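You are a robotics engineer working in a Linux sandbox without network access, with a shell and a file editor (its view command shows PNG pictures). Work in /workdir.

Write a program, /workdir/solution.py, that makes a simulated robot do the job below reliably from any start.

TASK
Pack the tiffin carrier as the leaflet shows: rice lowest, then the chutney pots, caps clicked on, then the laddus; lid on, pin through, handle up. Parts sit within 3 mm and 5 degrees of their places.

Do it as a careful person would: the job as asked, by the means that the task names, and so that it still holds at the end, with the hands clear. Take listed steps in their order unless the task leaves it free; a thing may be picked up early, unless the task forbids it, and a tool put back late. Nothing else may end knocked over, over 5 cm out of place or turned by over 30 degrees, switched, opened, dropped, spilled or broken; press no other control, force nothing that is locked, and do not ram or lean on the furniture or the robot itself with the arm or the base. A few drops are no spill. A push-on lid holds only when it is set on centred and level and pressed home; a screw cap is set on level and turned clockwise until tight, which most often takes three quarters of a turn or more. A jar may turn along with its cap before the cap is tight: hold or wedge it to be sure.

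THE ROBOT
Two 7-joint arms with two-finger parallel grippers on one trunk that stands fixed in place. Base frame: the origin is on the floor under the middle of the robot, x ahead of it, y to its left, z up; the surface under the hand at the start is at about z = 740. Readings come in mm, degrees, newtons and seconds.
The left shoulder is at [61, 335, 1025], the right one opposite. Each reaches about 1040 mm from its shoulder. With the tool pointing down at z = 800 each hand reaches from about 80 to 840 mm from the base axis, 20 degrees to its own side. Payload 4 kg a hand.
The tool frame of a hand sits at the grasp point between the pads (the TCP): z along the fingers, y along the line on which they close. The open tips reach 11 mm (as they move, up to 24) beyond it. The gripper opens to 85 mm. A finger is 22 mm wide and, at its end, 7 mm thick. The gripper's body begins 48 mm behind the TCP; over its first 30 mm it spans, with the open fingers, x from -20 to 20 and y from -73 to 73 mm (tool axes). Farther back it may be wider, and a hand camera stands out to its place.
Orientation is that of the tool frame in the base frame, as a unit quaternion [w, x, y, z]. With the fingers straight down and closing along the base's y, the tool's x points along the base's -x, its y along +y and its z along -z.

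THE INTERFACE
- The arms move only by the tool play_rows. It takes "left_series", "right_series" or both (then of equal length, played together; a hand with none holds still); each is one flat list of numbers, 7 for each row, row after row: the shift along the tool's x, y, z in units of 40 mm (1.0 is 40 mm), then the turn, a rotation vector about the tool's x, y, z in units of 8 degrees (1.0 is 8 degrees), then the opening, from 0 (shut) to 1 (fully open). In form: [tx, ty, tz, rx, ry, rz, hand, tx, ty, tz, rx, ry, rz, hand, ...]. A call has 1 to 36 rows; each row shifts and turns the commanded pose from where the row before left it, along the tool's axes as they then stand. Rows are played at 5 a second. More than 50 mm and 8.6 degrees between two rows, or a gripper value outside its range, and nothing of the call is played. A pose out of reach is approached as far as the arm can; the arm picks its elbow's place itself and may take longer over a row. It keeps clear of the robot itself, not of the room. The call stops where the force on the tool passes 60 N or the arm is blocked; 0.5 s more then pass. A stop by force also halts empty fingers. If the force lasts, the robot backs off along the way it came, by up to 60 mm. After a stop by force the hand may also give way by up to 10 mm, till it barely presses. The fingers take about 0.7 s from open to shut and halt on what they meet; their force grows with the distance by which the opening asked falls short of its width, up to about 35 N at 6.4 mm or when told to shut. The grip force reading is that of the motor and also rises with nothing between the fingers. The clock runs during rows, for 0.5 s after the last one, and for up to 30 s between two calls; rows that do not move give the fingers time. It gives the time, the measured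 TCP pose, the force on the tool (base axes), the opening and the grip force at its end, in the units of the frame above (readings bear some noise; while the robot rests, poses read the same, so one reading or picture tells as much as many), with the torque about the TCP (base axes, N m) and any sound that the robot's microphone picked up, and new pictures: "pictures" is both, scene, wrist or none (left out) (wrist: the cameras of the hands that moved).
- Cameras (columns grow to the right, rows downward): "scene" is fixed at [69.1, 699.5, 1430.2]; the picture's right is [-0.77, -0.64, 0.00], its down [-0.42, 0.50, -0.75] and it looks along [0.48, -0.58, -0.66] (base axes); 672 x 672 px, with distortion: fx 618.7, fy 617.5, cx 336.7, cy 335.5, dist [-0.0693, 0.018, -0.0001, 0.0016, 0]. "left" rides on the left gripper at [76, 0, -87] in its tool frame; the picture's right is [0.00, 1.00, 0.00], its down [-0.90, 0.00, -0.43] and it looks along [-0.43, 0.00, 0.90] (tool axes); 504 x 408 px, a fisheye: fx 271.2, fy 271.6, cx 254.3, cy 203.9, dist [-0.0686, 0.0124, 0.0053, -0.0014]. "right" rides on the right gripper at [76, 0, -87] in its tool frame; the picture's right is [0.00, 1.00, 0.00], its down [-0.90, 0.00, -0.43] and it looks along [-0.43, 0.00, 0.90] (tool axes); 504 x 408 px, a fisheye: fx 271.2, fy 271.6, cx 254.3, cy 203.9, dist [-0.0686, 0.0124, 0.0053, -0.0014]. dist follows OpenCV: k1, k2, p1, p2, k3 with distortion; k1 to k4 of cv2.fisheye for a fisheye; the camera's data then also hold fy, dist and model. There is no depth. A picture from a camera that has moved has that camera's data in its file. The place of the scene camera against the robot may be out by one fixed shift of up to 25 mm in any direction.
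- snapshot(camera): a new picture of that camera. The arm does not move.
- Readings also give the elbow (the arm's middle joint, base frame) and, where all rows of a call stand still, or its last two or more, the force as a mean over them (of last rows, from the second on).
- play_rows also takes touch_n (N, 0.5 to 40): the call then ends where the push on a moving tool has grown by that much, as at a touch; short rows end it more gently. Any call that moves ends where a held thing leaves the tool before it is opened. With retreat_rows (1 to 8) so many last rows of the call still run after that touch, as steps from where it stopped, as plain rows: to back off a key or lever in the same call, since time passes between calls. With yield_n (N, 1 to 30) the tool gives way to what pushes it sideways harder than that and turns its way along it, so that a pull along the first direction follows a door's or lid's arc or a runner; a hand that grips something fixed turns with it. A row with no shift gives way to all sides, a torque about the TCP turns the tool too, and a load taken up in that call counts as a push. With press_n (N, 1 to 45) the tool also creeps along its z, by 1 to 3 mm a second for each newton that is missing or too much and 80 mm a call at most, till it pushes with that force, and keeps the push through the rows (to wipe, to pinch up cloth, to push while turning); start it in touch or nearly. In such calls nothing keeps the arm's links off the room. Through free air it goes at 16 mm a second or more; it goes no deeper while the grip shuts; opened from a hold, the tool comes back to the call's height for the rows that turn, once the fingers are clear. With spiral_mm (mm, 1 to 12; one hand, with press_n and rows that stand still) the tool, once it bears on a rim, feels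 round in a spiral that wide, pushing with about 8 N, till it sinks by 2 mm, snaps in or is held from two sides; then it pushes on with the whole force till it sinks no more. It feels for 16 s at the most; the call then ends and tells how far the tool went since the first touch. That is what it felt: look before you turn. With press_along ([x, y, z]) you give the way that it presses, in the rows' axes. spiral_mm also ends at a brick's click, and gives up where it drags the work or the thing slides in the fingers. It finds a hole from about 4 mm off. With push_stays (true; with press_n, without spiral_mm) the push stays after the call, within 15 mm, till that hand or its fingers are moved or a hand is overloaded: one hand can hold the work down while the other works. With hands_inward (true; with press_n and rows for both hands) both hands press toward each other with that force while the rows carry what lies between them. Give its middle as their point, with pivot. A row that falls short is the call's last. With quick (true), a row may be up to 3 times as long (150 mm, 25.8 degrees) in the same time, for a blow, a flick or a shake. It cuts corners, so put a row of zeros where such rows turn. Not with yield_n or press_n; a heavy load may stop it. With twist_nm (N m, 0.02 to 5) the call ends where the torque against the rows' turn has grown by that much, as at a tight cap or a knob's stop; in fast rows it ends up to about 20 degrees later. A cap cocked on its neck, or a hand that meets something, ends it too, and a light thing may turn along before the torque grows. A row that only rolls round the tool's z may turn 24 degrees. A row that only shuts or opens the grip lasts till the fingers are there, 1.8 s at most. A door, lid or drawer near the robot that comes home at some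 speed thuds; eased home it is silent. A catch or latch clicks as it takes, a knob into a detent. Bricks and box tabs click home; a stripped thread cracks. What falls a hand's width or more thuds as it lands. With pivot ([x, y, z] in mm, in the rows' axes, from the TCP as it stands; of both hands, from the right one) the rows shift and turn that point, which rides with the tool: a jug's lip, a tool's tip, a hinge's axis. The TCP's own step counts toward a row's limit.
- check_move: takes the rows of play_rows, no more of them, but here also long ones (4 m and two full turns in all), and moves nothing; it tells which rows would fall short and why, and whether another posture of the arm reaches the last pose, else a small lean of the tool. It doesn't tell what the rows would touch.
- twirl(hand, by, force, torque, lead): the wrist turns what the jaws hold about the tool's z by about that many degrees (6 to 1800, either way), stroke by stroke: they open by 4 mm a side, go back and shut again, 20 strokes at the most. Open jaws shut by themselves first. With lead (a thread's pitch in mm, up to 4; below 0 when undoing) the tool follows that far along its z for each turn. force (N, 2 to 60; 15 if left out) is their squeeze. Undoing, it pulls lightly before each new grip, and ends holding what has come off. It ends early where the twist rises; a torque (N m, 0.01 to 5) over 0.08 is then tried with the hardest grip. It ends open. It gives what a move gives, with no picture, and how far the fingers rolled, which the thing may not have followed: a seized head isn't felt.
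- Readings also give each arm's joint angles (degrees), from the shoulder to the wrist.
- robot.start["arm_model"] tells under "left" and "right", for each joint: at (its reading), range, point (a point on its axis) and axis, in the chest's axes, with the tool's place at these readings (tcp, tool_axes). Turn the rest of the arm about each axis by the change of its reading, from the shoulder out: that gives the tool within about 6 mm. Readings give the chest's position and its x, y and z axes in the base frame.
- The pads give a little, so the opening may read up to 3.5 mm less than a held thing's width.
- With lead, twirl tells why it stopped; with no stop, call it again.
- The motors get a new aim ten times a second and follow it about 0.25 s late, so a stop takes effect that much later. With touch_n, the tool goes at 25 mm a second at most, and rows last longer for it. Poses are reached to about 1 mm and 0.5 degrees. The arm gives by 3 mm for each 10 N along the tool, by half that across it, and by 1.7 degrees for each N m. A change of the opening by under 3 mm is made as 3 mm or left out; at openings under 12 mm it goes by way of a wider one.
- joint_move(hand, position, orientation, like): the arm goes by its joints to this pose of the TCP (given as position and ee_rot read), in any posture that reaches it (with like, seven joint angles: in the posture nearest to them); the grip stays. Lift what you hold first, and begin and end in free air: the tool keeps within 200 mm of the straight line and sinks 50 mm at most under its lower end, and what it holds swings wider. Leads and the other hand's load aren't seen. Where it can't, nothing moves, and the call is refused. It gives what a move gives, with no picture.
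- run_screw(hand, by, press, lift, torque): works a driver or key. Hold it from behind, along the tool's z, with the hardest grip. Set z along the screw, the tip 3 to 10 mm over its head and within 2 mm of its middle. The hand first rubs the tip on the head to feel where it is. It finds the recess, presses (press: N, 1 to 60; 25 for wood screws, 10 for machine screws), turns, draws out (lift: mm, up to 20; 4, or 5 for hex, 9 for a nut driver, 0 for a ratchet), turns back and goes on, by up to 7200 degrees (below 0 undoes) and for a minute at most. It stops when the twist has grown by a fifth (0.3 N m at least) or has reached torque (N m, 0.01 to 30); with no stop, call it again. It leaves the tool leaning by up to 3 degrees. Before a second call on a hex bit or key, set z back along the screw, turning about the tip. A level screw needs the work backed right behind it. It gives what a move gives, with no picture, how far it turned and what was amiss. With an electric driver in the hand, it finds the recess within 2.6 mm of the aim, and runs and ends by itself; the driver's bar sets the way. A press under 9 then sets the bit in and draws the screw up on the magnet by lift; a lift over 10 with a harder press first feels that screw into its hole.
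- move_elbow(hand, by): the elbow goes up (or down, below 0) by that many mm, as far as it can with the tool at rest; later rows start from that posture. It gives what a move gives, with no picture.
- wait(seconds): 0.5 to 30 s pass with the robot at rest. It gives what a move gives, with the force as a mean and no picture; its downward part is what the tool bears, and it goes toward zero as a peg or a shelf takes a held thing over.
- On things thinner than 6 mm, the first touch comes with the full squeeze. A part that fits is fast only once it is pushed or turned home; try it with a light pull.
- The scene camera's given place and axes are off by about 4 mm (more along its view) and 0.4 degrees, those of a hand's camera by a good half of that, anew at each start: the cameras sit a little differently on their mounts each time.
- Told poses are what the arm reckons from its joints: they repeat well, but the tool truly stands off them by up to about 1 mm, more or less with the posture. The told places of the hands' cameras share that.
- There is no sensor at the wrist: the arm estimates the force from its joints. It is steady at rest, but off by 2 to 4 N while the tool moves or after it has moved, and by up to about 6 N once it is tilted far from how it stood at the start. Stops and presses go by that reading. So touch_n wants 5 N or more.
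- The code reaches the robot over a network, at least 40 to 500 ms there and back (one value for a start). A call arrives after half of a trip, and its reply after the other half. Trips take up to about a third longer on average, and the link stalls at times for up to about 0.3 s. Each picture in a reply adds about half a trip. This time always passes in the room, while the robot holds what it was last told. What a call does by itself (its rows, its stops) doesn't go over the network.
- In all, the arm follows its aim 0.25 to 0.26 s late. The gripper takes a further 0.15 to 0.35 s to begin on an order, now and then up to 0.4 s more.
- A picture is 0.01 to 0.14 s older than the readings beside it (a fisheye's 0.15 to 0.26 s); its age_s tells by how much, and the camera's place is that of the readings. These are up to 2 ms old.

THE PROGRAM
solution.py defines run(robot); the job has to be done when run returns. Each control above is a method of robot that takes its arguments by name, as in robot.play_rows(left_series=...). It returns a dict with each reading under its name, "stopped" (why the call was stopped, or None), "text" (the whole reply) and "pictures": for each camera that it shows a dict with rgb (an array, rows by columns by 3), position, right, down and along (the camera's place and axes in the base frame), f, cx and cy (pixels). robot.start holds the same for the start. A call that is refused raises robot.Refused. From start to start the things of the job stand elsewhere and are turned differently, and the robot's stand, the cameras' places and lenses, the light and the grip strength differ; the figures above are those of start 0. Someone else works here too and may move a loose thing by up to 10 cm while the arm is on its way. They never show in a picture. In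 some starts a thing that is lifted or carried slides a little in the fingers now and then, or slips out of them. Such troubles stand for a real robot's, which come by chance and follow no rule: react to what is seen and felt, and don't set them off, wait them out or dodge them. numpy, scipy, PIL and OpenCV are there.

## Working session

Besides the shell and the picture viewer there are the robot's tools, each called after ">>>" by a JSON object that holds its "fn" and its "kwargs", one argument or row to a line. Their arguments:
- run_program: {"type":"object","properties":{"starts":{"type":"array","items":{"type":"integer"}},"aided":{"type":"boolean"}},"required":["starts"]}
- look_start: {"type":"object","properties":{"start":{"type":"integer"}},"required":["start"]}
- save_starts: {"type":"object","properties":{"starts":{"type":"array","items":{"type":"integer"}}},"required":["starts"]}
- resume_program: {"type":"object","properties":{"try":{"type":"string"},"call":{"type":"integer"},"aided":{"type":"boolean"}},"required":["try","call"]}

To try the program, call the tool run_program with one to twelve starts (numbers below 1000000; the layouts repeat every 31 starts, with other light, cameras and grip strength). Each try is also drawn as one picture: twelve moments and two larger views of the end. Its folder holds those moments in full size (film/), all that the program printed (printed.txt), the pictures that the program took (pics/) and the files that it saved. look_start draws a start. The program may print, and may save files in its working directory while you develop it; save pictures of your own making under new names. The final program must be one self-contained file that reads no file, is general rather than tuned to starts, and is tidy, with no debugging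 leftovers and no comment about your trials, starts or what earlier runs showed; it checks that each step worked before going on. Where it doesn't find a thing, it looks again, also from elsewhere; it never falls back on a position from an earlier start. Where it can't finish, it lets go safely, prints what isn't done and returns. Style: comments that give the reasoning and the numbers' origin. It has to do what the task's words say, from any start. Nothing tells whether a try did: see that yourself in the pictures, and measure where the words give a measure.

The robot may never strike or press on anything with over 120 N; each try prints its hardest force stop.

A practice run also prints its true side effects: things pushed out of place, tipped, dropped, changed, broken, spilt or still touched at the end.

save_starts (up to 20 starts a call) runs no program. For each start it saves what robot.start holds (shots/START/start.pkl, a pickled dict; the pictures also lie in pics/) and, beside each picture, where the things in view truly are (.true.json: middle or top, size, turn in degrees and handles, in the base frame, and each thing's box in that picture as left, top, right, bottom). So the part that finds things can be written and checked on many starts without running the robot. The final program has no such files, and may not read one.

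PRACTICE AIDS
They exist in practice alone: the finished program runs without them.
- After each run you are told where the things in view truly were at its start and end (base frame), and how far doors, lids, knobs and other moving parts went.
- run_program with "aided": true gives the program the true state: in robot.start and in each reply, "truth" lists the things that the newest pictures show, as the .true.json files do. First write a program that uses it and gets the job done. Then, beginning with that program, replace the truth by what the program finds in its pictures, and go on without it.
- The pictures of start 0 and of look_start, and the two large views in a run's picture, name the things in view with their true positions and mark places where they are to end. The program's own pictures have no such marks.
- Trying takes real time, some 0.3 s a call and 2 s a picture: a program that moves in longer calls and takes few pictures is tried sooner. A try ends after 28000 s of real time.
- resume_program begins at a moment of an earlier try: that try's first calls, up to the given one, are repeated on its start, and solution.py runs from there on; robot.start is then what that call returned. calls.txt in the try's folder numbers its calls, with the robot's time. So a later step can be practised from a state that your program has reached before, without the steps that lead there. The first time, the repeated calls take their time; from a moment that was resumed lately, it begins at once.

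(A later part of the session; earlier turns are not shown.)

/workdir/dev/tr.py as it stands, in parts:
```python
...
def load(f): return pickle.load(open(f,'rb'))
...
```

```bash
cd /workdir/runs/040_start460; cat pics/230_right.json 2>/dev/null | head -30; python3 - <<'EOF'
import json,glob,re,numpy as np
for f in sorted(glob.glob('pics/*.json'),key=lambda f:int(re.findall(r'(\d+)_',f)[0])):
    n=int(re.findall(r'(\d+)_',f)[0])
    d=json.load(open(f))
    if 130<n<262 and 'scene' not in f: print(f[5:-5],np.round(d['position']),np.round(d['along'],2),end=' | ')
EOF
```

```text
131_right [557. 147. 882.] [ 0.29 -0.32 -0.9 ] | 133_right [557. 147. 882.] [ 0.29 -0.32 -0.9 ] | 136_right [ 558.  -84. 1107.] [ 0.14 -0.41 -0.9 ] | 140_right [469. -32. 959.] [ 0.14 -0.41 -0.9 ] | 147_right [ 556.  -84. 1129.] [-0.1  -0.01 -1.  ] | 151_right [ 716. -444. 1126.] [-0.02  0.17 -0.98] | 155_right [ 718. -446.  939.] [-0.02  0.18 -0.98] | 157_right [ 716. -445.  881.] [-0.02  0.18 -0.98] | 160_right [ 716. -445.  882.] [-0.02  0.18 -0.98] | 163_right [ 557.  -85. 1124.] [-0.18 -0.02 -0.98] | 166_right [638. -74. 966.] [-0.18 -0.02 -0.98] | 174_right [ 556.  -85. 1129.] [-0.1  -0.01 -1.  ] | 177_right [ 611. -533. 1125.] [-0.06 -0.17 -0.98] | 182_right [ 613. -533.  941.] [-0.06 -0.18 -0.98] | 184_right [ 613. -533.  880.] [-0.05 -0.17 -0.98] | 186_right [ 613. -533.  880.] [-0.05 -0.17 -0.98] | 191_right [ 557.  -83. 1125.] [ 0.11 -0.15 -0.98] | 194_right [506. -17. 963.] [ 0.11 -0.14 -0.98] | 202_right [ 557.  -83. 1129.] [-0.09 -0.02 -1.  ] | 205_right [ 401. -350. 1124.] [ 0.01 -0.18 -0.98] | 209_right [ 401. -350.  940.] [ 0.03 -0.18 -0.98] | 211_right [ 402. -350.  880.] [ 0.02 -0.18 -0.98] | 214_right [ 403. -350.  880.] [ 0.02 -0.18 -0.98] | 220_left [ 435.  556. 1148.] [-0.08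 -0.05 -1.  ] | 222_left [ 626.  668. 1146.] [-0.09 -0.04 -1.  ] | 224_left [ 709.  226. 1148.] [-0.09  0.01 -1.  ] | 226_left [ 494.  260. 1148.] [-0.1   0.01 -0.99] | 229_left [ 546.  482. 1128.] [ 0.14 -0.4  -0.9 ] | 232_left [ 569.  334. 1128.] [ 0.01  0.43 -0.9 ] | 236_right [ 436. -556. 1149.] [-0.08  0.05 -1.  ] | 238_right [ 625. -669. 1148.] [-0.08  0.05 -1.  ] | 240_right [ 711. -226. 1148.] [-0.1  -0.01 -1.  ] | 243_right [ 495. -262. 1148.] [-0.1  -0.02 -0.99] | 245_right [ 546. -482. 1129.] [ 0.14  0.4  -0.9 ] | 248_right [ 570. -336. 1129.] [ 0.01 -0.43 -0.9 ] | 252_right [ 557.  -83. 1127.] [-0.09 -0.02 -1.  ] | 255_right [ 610.  -79. 1128.] [-0.09 -0.02 -1.  ] | 257_right [ 523.  -41. 1129.] [-0.09 -0.02 -1.  ] | 259_right [ 534. -136. 1129.] [-0.09 -0.02 -1.  ] | 261_right [ 558. -103. 1128.] [-0.09 -0.02 -1.  ] | 
```

```bash
cd /workdir/runs/040_start460; cat > /workdir/dev/mp.py <<'EOF'
import sys,glob,numpy as np,cv2
run=sys.argv[1]; ims=[]
for n in sys.argv[2:]:
    f=[f for f in glob.glob(f'/workdir/runs/{run}/pics/{int(n):03d}_*.png') if 'scene' not in f][0]
    im=cv2.imread(f); cv2.putText(im,n,(5,20),0,0.7,(0,0,255),2); ims.append(im)
while len(ims)%3: ims.append(0*ims[0])
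cv2.imwrite('/workdir/v/m.png',np.vstack([np.hstack(ims[i:i+3]) for i in range(0,len(ims),3)]))
EOF
python3 /workdir/dev/mp.py 040_start460 205 211 214 236 243 252; sed -n 195,215p calls.txt
```

```text
195 503.5 s snapshot
196 505.7 s play_rows
197 507.9 s joint_move
198 512.2 s play_rows
199 512.4 s snapshot
200 515.3 s play_rows
201 515.5 s snapshot
202 519.4 s play_rows
203 519.6 s snapshot
204 522.5 s play_rows
205 522.7 s snapshot
206 527.7 s play_rows
207 527.8 s snapshot
208 534.8 s play_rows
209 536.7 s move_elbow
210 537.0 s snapshot
211 541.8 s play_rows
212 543.9 s joint_move
213 548.4 s play_rows
214 548.5 s snapshot
215 550.5 s play_rows
```

View /workdir/v/m.png

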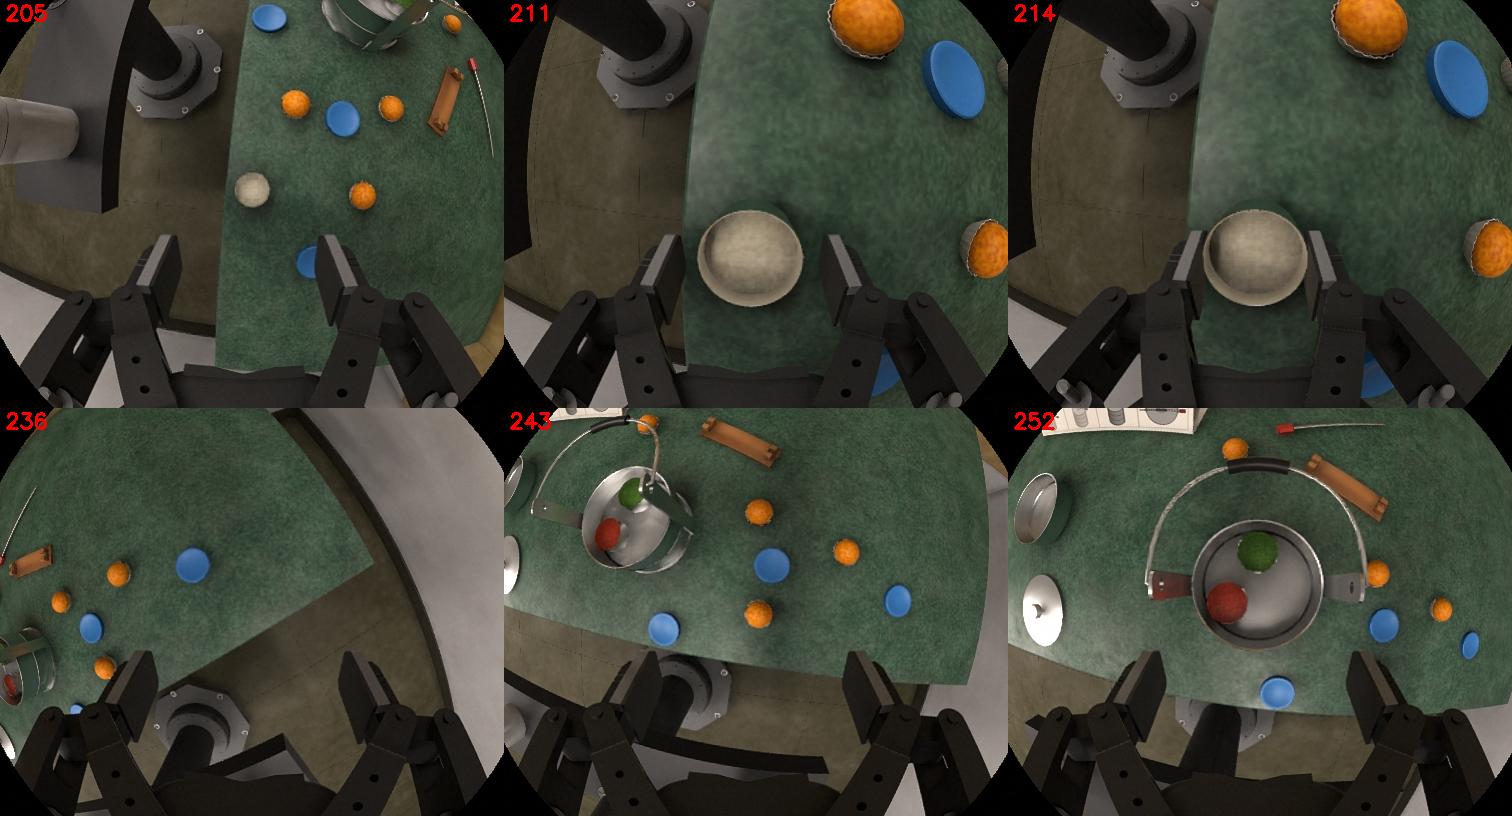

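```bash
cd /workdir/dev; cat s5.py
```

```text
# ---------------------------------------------------------------- planning

Step = namedtuple("Step", "name place")                      # the place of the thing's foot, in frame axes
Hold = namedtuple("Hold", "tool opening width release")      # the tool's pose in the thing's axes; openings
Fitting = namedtuple("Fitting", "hold place entry")          # a way into the frame: from place + entry to place
Stand = namedtuple("Stand", "arm thing hold pose slant")     # a thing's pose at which an arm can take or leave it

POT_SLOTS = {"green pot": 90, "red pot": 210, "white pot": 330}  # as in the leaflet's view from above
STEPS = [Step("rice tier", FLOOR * Z), Step("tier", (FLOOR + PITCH) * Z),
         *(Step(name, polar(36.5, slot, FLOOR + PITCH + TIER_FLOOR)) for name, slot in POT_SLOTS.items()),
         *(Step("cap", polar(36.5, slot, FLOOR + PITCH + TIER_FLOOR + CAP_SEAT)) for slot in POT_SLOTS.values()),
         Step("tier", (FLOOR + 2 * PITCH) * Z),
         *(Step("laddu", polar(40, slot, FLOOR + 2 * PITCH + TIER_FLOOR)) for slot in (45, 135, 225, 315)),
         Step("lid", (FLOOR + 3 * PITCH) * Z), Step("pin", np.array([91.5, 0, HOLE_Z]))]

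# The point that the pads close on, how far it lies behind their tips, the
# opening on the way in, the thing's width there, and the opening to let go.
GRIPS = {"tier": ((0, 67.3, 42), 13, 26, 3.5, 18), "lid": ((0, 0, 25), 8, 50, 27, 45),
         "pot": ((0, 0, 22), 7, 64, 46, 51), "cap": ((0, 0, 8), 3.6, 72, 52.5, 58),
         "laddu": ((0, 0, 20), 8, 60, 39, 46), "frame": ((UPRIGHT_X, -15, 188), 13, 24, 3, 20)}
PAD = 11.0  # half a pad's width
LOW = 6.0   # what could roll off the table if it fell is carried this high, where the way is clear


def make_hold(point, R, depth, opening, width, release, floor=1.2):
    """The hold is raised as far as it takes to keep the fingers above a floor."""
    tool = tips_at(point + depth * R[:, 2], R, width)
    lowest = tool.out(hand_balls(round(width))[:, :3])[:, 2].min()
    return Hold(tool.moved(max(floor - lowest, 0) * Z), opening, width, release)


def round_hold(name, lean, side=1):
    point, *sizes = GRIPS[name.split()[-1]]
    floor = 34 if name == "rice tier" else 1.2  # the rice comes up to 31 mm
    return make_hold(np.multiply(point, (1, side, 1)), pointing_down(0, lean), *sizes, floor)


def pin_hold(pin, along, yaw, lean, roll=0):
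    """A hold on the head or, further along, on the shaft; the roll is about the pin."""
    pose, depth = pin.pose.moved(-TABLE * Z), 4 if pin.is_flat else 7  # a propped pin's height is 2 mm in doubt
    sizes = (30, 16.6, 28) if along < 12 else (15, 4.6, 15)
    hold = make_hold(pose.out(along * X), turn(Z, pose.yaw) @ turn(X, roll) @ pointing_down(yaw, lean), depth, *sizes)
    return hold._replace(tool=pose.inverse() @ hold.tool)


def stray_hold(thing, yaw, lean=0, aside=0, depth=8, slack=18):
    """A hold across a fallen thing's diameter or its ends, with the tips below its middle; or None."""
    pose, R = thing.pose.lifted_to(thing.middle), pointing_down(thing.yaw + yaw, lean)
    endwise = abs(R[:, 1] @ pose.R[:, 2]) * (thing.shape != "laddu")
    if not 0.25 < endwise < 0.97:  # within 14 degrees, the jaws turn it square to them
        width = 2 * thing.half if endwise > 0.5 else GRIPS[thing.shape][3]
        hold = make_hold(pose.p + aside * R[:, 0], R, depth, width + slack, width, width + slack)
        return hold._replace(tool=pose.inverse() @ hold.tool)


def table_holds(thing):
    """Holds for moving a thing about on the table, the surest first."""
    shape = thing.shape
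    if isinstance(thing, Fallen):
        # It may lie anyhow in a tier, where there is little room, so a wide sample of holds is tried.
        sample = np.random.default_rng().uniform((0, -35, -8, 4, 7), (360, 25, 8, 9, 18), (1000, 5))
< truncated lines 124-198 >
...ir tips."""
    return frame_pose @ tips_at(handle_line([90], raised)[0] + 9 * R[:, 2], R, 11)


def handle_ways(arms, frame_pose):
    """Arms and tool axes (in frame axes) that can swing the handle up, the most upright first."""
    for (roll, lean), arm, yaw in product(((0, 0), (20, 0), (-20, 0), (0, 20), (0, -20)), arms, (0, 180)):
        R = turn(X, roll) @ pointing_down(yaw, lean)
        if all(arm.ease(handle_grasp(frame_pose, R, raised).moved(over * Z)) > 1
               for raised, over in ((FOLDED, 0), (FOLDED, 45), (40, 0), (RAISED, 20))):
            yield arm, R


class Scene:
    """What stands on the table, and where the arms can take and leave things."""

    def __init__(self, table, things, arms, setbacks, touches):
        self.table, self.arms, self.fresh = table, arms, True
        self.setbacks = setbacks  # how often the present step has failed
        self.touches = touches    # tool poses at which the hand has met something unforeseen in that step
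        self.frame = next(t for t in things if t.name == "frame")
        self.loose = [t for t in things if t is not self.frame]
        self.goal = None  # the frame's pose to be, while it has yet to be put there
        self.fixtures = [posts for posts in (table.rest_posts(things), table.leaflet_posts()) if len(posts)]
        self.odd = []     # places where something small lies that is not known yet
        self.inside = []  # the small things that are packed in the top tier
        self.give = 0     # how far the fingers may shove those, to get at a stray among them

    def obstacles(self, *but):
        inside = [t.posts() - (0, 0, self.give, self.give) for t in self.inside]
        return self.fixtures + inside + [t.posts() for t in (self.frame, *self.loose) if t not in but]

    def mark_odd_spots(self):
        spots = self.table.spots(KINDS["white pot"]._replace(count=30, colour=None), 24)
        self.odd = [p for p, _ in spots if clearance(np.array([(*p, 0)]), self.obstacles()) > 10][:5]

    def spots_around(self, p, reach):
        """Where near a place a small thing may rest: on the table, or up on something low."""
        spots = np.vstack([level_grid(p - reach, p + reach, 4, TABLE + z).reshape(-1, 3) for z in (0, 8)])
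        posts = np.vstack([t.posts() for t in (self.frame, *self.loose)])
        return spots[(cdist(spots[:, :2], posts[:, :2]) > posts[:, 3]).all(1)]

    def check_around(self, thing, view):
        """A neighbour that has left its place may now stand in the hand's way."""
        for other in () if self.fresh else self.loose:
            if other is not thing and apart(other.pose.p, thing.pose.p) < 170 + other.kind.radius \
                    and other.in_view(view, 0.6) and not other.refit([view], 4):
                inside = other.pose.out(other.outline[:, :3] * (0.7, 0.7, 1))
                if view.sample(view.shares["table"], inside).mean() > 0.2:
                    raise Trouble(f"the {other.name} has been moved")

    def top(self, thing):
        """The TCP's height for carrying. The frame need only clear the tiers; rice hangs lower; the pin may droop."""
        return {"frame": TABLE + 272, "rice tier": CRUISE + 8, "pin": TABLE + 310}.get(thing.name, CRUISE)

    def least_room(self, thing):
        """The obstacles' shapes have some margin of their own."""
        return 0.5 if self.setbacks > 3 or isinstance(thing, Fallen) else 3

    def room(self, stand, obstacles):
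        """The least gap on the way up from a stand. What the load starts on or beside doesn't count."""
        arm, thing, hold = stand[:3]
        load = placed(hold.tool.inverse(), thing.underside())
        least = 20
        if isinstance(thing, Fallen):  # the jaws must not close on a tier's wall as well
            between = [(0, y * hold.opening, tip_reach(hold.width), 1) for y in np.linspace(-0.5, 0.5, 30)]
            least = min(least, clearance(placed(stand.pose @ hold.tool, np.array(between)), obstacles))
        for n, pose in enumerate(arm.ascent(stand.pose @ hold.tool, stand.slant, self.top(thing))):
            least = min(least, clearance(arm.balls(pose, hold.opening), obstacles))
            if any(difference(pose, touch) < 13 for touch in self.touches):  # the poses lie 25 mm apart
                return 0
            if n > 2:
                least = min(least, clearance(placed(pose, load), obstacles) + 2)
            if least < self.least_room(thing):
                break
        return least

    def best_stand(self, stands, enough=12):
        """The first of the stands with enough room, else the roomiest that will do, else None."""
        best, most = None, 0
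        for stand in stands:
            for slant in (False, True)[:1 + (stand.hold.tool.R[2, 2] > -0.99)]:
                room = self.room(stand._replace(slant=slant), self.obstacles(stand.thing))
                if room > max(most, self.least_room(stand.thing)):
                    best, most = stand._replace(slant=slant), room + 1
                if room >= enough:
                    return best
        return best

    @staticmethod
    def stands(arm, thing, hold, pose, least=1):
        """The stands within reach for a thing at a pose, the easiest first. Round things may be taken from any side."""
        poses = [standing(pose.p, yaw) for yaw in range(0, 360, 12)] if thing.is_round else [pose]
        rated = [(arm.ease(pose @ hold.tool), n) for n, pose in enumerate(poses)]
        return [Stand(arm, thing, hold, poses[n], False) for ease, n in sorted(rated, reverse=True) if ease > least]

    def in_turn(self, ways):
        """After every second setback, the next of the ways comes first."""
        first = self.setbacks // 2 % len(ways)
        return ways[first:] + ways[:first]

    def usable(self, number):
        return [(arm, fitting) for fitting in self.in_turn(FITTINGS[number]) for arm in self.arms
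                if fitting_ease(arm, self.goal or self.frame.pose, fitting) > 0]

    def direct_way(self, number, places):
        """A stand at one of the places (thing, pose) and a fitting that go together, or None."""
        options = [(fitting, stand) for arm, fitting in self.usable(number)
                   for thing, pose in places for stand in self.stands(arm, thing, fitting.hold, pose)]
        stand = self.best_stand(stand for _, stand in options)
        return stand and (stand, next(f for f, s in options if s.hold is stand.hold))

    def gaps(self, obstacles):
        """For each cell of the table's map, its distance to the nearest obstacle or edge."""
        free = self.table.on_table.copy()
        for x, y, _, radius in chain(*obstacles):
            row, column = self.table.cells(np.array([x, y]))
            cv2.circle(free, (int(column), int(row)), int(radius / self.table.STEP), 0, -1)
        return cv2.distanceTransform(free, cv2.DIST_L2, 5) * self.table.STEP

    def free_poses(self, thing, arms, kept=()):
        """Poses for the thing on free table, roomy ones in the arms' easy reach first."""
        # The hand needs 150 mm round the frame's middle.
        frame = np.array([(*pose.p, 150) for pose in (self.frame.pose, self.goal) if pose])
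        gaps = self.gaps([*self.obstacles(thing), frame, [(*p, 30) for p in self.odd], *kept])
        points, rated = self.table.grid[::7, ::7][gaps[::7, ::7] > thing.kind.radius + 12], []
        inside = np.minimum(self.gaps([])[self.table.cells(points)], 130)  # from the edge, what falls could roll off
        stretch = np.max([np.abs(np.linalg.norm(flat(points - arm.shoulder), axis=1) - 500) for arm in arms], 0)
        liking = inside / 4 - stretch / 8 - np.linalg.norm(points - self.frame.pose.p, axis=1) / 100
        for yaw in (0,) if thing.is_round else range(0, 360, 30):
            balls = placed(thing.at(0 * Z, yaw), thing.underside())
            gap = (gaps[self.table.cells(points[:, None] + balls[:, :3])] - balls[:, 3]).min(1)
            rated += [(min(g, 50) + like, p, yaw) for like, p, g in zip(liking, points, gap) if g > 12]
        rated.sort(key=lambda r: -r[0])
        return (thing.at(p, yaw) for _, p, yaw in rated)

    def free_stand(self, arm, thing, hold, kept=(), then=None):
        """Where the arm can leave a thing that it holds, fit for the step `then` or for turning it upright; or None."""
        lying = isinstance(thing, Fallen) and thing.tilt in thing.rests[1:]
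        packers = [packer for packer, _ in self.usable(then)] if then is not None else []
        for pose in islice(self.free_poses(thing, [arm] + packers[:arm not in packers], kept), 1500):
            stand = self.best_stand(self.stands(arm, thing, hold, pose)[:5])
            if stand and (not lying or self.turning_stand(thing, pose, 5)) \
                    and (then is None or self.direct_way(then, [(thing, pose)])):
                return stand

    def any_stand(self, thing, eases=(1, -3)):
        """A stand to take the thing at all, if need be near the arm's true limits, which lie at an ease of -6."""
        for least in eases:
            stand = self.best_stand((stand for hold in table_holds(thing) for arm in self.in_turn(self.arms)
                                     for stand in self.stands(arm, thing, hold, thing.pose, least)), enough=8)
            if stand:
                return stand

    def is_clear(self, stand, poses, spare=0):
        """Whether the stand's arm has reach and room at all of the tool poses."""
        arm, thing, hold = stand[:3]
        return all(arm.ease(pose) > spare for pose in poses) \
            and all(clearance(arm.balls(pose, hold.opening), self.obstacles(thing)) > 4 + 2 * spare for pose in poses)

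    def turning_stand(self, thing, pose, spare=0):
        """A stand at which an arm can turn a fallen thing upright where it lies, or None."""
        if thing.tilt not in thing.rests[1:] or pose.p[2] > TABLE + thing.middle + 1:
            return None
        if thing.tilt == 180:
            poses, leans = [thing.at(pose.p, yaw) for yaw in range(0, 360, 15)], (-5,)
        else:
            poses, leans = [pose], (-5, -20, 10)
        holds = [stray_hold(thing, yaw, lean) for lean in leans for yaw in (0, 180)]
        for hold, arm, pose in product(holds, self.in_turn(self.arms), poses):
            stand, ends = Stand(arm, thing, hold, pose, False), []
            if arm.ease(pose @ hold.tool) > spare:
                ends = list(chain(*strokes(stand)))
            if ends and self.is_clear(stand, ends, spare) and self.is_clear(stand, arm.ascent(ends[-1])[1::3], -1) \
                    and self.best_stand([stand]):
                return stand

    def low_way(self, take):
        """The nearest stand for turning a fallen thing upright that it can be taken to just off the table, or None."""
        arm, thing, hold = take[:3]
        load = placed(hold.tool.inverse(), thing.underside())
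        for pose in sorted(self.free_poses(thing, [arm]), key=lambda pose: apart(pose.p, thing.pose.p))[:2000]:
            if arm.ease(pose @ hold.tool) > 1 and self.turning_stand(thing, pose, 5):
                path = arm.legs([(p @ hold.tool).moved(LOW * Z) for p in (take.pose, pose)], 15)
                leave = self.best_stand(self.stands(arm, thing, hold, pose))
                if leave and self.is_clear(take, path, -1) \
                        and all(clearance(placed(p, load), self.obstacles(thing)) > 0 for p in path):
                    return leave

    def way_aside(self, thing, kept=(), then=None):
        """Stands to take a thing and to leave it on free table, or None."""
        take = self.any_stand(thing)
        leave = take and self.free_stand(take.arm, thing, take.hold, kept, then)
        return leave and (take, leave)

    def suits(self, frame_pose, least):
        """Whether all steps can be done with the frame there, each by the arm on its things' side."""
        for step, ways in zip(STEPS, FITTINGS):
            alike = [t.pose.p for t in self.loose if t.is_big == (KINDS[step.name].radius > 50)] or [frame_pose.p]
            arm = min(self.arms, key=lambda a: apart(a.shoulder, np.mean(alike, 0)))
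            if not any(fitting_ease(arm, frame_pose, fitting) > least for fitting in ways):
                return False
        return any(handle_ways(self.arms, frame_pose))

    def in_the_way(self, p):
        return [t for t in self.loose if clearance(np.array([(*p, 71)]), [t.posts()]) < 12]

    def shuts_in(self, frame_pose, things):
        """Whether the filled frame at a pose would keep the hands from one of the things, as beside the leaflet."""
        alone = copy(self)
        alone.frame, alone.loose = Frame("frame", frame_pose, 3), []
        alone.fixtures = self.fixtures + [alone.frame.posts() + (0, 0, 6, 6)]
        return any(apart(t.pose.p, frame_pose.p) < 220 and not alone.any_stand(t, (2,)) for t in things)

    def frame_goal(self):
        """The pose for the frame that suits all steps and takes the least work."""
        stuck = [thing.posts() + (0, 0, 0, 6) for thing in self.loose if not self.any_stand(thing)]
        here, gaps = self.frame.pose, self.gaps(self.fixtures + stuck)
        points = np.vstack([here.p, self.table.grid[::5, ::5][gaps[::5, ::5] > 78]])
        cost = np.linalg.norm(points - here.p, axis=1) / 100
        for thing in self.loose:
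            posts = thing.posts()
            gap = (cdist(points[:, :2], posts[:, :2]) - posts[:, 3]).min(1) - 71
            # Things in the way must be moved first, and near ones are hard to take.
            cost += (gap < 12) * (6 if thing.is_big else 3) + np.clip((60 - gap) / 30, 0, 1.6)
        yaws = here.yaw + np.array(sorted(range(-180, 180, 10), key=abs))
        for p in points[np.argsort(cost)]:
            # No fitting for the slots nearest to the arm reaches further than 660 mm.
            if min(apart(p, arm.shoulder) for arm in self.arms) < 660:
                staying = [t for t in self.loose if t not in self.in_the_way(p)]
                for pose in islice((standing(p, yaw) for yaw in yaws if self.suits(standing(p, yaw), 4)), 0, None, 3):
                    if not self.shuts_in(pose, staying):
                        return pose
        raise Trouble("there is no place for the frame within reach")

    def frame_way(self, goal):
        """Stands to take the frame and leave it at the goal, or turned as near to that as one hold allows."""
        takes = [self.best_stand(self.stands(arm, self.frame, hold, self.frame.pose))
                 for hold in table_holds(self.frame) for arm in self.arms]
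        for short in sorted(range(-150, 180, 30), key=abs):
            for take in filter(None, takes):
                leave = self.best_stand(self.stands(take.arm, self.frame, take.hold, standing(goal.p, goal.yaw + short)))
                if leave:
                    return take, leave
        raise Trouble("the frame can't be reached")
```

```bash
cd /workdir/dev; cat > ends.py <<'EOF'
import sys,glob,re,numpy as np,cv2
rows=[]
for run in sorted(glob.glob(f'/workdir/runs/{sys.argv[1]}_start*')):
    fs=sorted((f for f in glob.glob(run+'/pics/*.png') if 'scene' not in f),key=lambda f:int(re.findall(r'(\d+)_[a-z]+\.png',f)[0]))
    a=cv2.imread(fs[-1])[20:380,72:432]; film=cv2.imread(run+'/film.png'); b=cv2.resize(film[600:1000,120:520],(360,360))
    a=a.copy(); cv2.putText(a,run.split('start')[-1],(5,20),0,0.7,(0,0,255),2); rows.append(np.vstack([a,b]))
m=np.hstack(rows); cv2.imwrite('/workdir/v/m.png',cv2.resize(m,None,fx=0.75,fy=0.75,interpolation=cv2.INTER_AREA))
EOF
python3 ends.py 040; sed -n '/^class TableMap/,/def spots/p' s4.py; sed -n '/def underside/,/^$/p' s4.py; sed -n '/^def clearance/,/^$/p' s1.py
```

```text
class TableMap:
    """The table seen from above, put together from several views."""

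    STEP = 3.0

    def __init__(self, views):
        self.views, self.levels = views, {}
        self.grid = level_grid((0, -1150), (1200, 900), self.STEP, TABLE)
        self.bare = self.level(0)["table"]
        self.on_table = np.zeros(self.bare.shape, np.uint8)
        cells = cv2.findNonZero(cv2.erode(np.uint8(self.bare > 0.5), self.disc(9)))
        if cells is None:
            raise Trouble("the table is not to be seen")
        cv2.fillConvexPoly(self.on_table, cv2.convexHull(cells), 1)

    def level(self, z):
        """For each colour, how surely each spot at a height has it. Slanting views count less."""
        z = 8 * round(z / 8)
        if z not in self.levels:
            points, total, weights = self.grid + z * Z, 0, 1e-3
            for v in self.views:
                pixels = v.project(points)
                weight = values(v.shown, pixels) * np.float32(unit(v.camera.p - points)[..., 2] - 0.45).clip(0)
                total, weights = total + weight * [values(v.shares[c], pixels) for c in COLOURS], weights + weight
            self.levels[z] = dict(zip(COLOURS, total / weights))
        return self.levels[z]

    def forget_pictures(self):
        """Frees some 300 MB once all is found."""
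        for view in self.views:
            view.edge_maps.clear()
        self.views, self.levels = [], {}

    def cells(self, points):
        """The map's index of each point."""
        steps = np.round((points[..., :2] - self.grid[0, 0, :2]) / self.STEP).astype(int)
        return tuple(np.clip(steps[..., i], 0, self.bare.shape[i] - 1) for i in (0, 1))

    def disc(self, outer, inner=-1.0):
        cells = int(outer / self.STEP)
        far = self.STEP * np.hypot(*np.mgrid[-cells:cells + 1, -cells:cells + 1])
        return np.uint8((far <= outer) & (far > inner))

    def mean(self, image, outer, inner=-1.0):
        kernel = self.disc(outer, inner)
        return cv2.filter2D(image, -1, kernel / kernel.sum())

    def spots(self, kind, z):
    def underside(self):
        """Balls, in the thing's own axes, that stand for it while it is carried."""
        return np.array([(*p, 0) for p in polar(self.kind.radius, np.arange(0, 360, 10))])

    def underside(self):
        """It may lie against a wall, which it can then be lifted along."""
        return np.column_stack([0.85 * self.body, np.zeros(len(self.body))])

    def underside(self):
        return np.array([(x, 0, 0, PIN_HEAD if x < 12 else 2.5) for x in np.arange(-6, PIN_TIP, 6)])

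def clearance(balls, obstacles):
    """The least gap, up to 20, between balls and obstacles.
```

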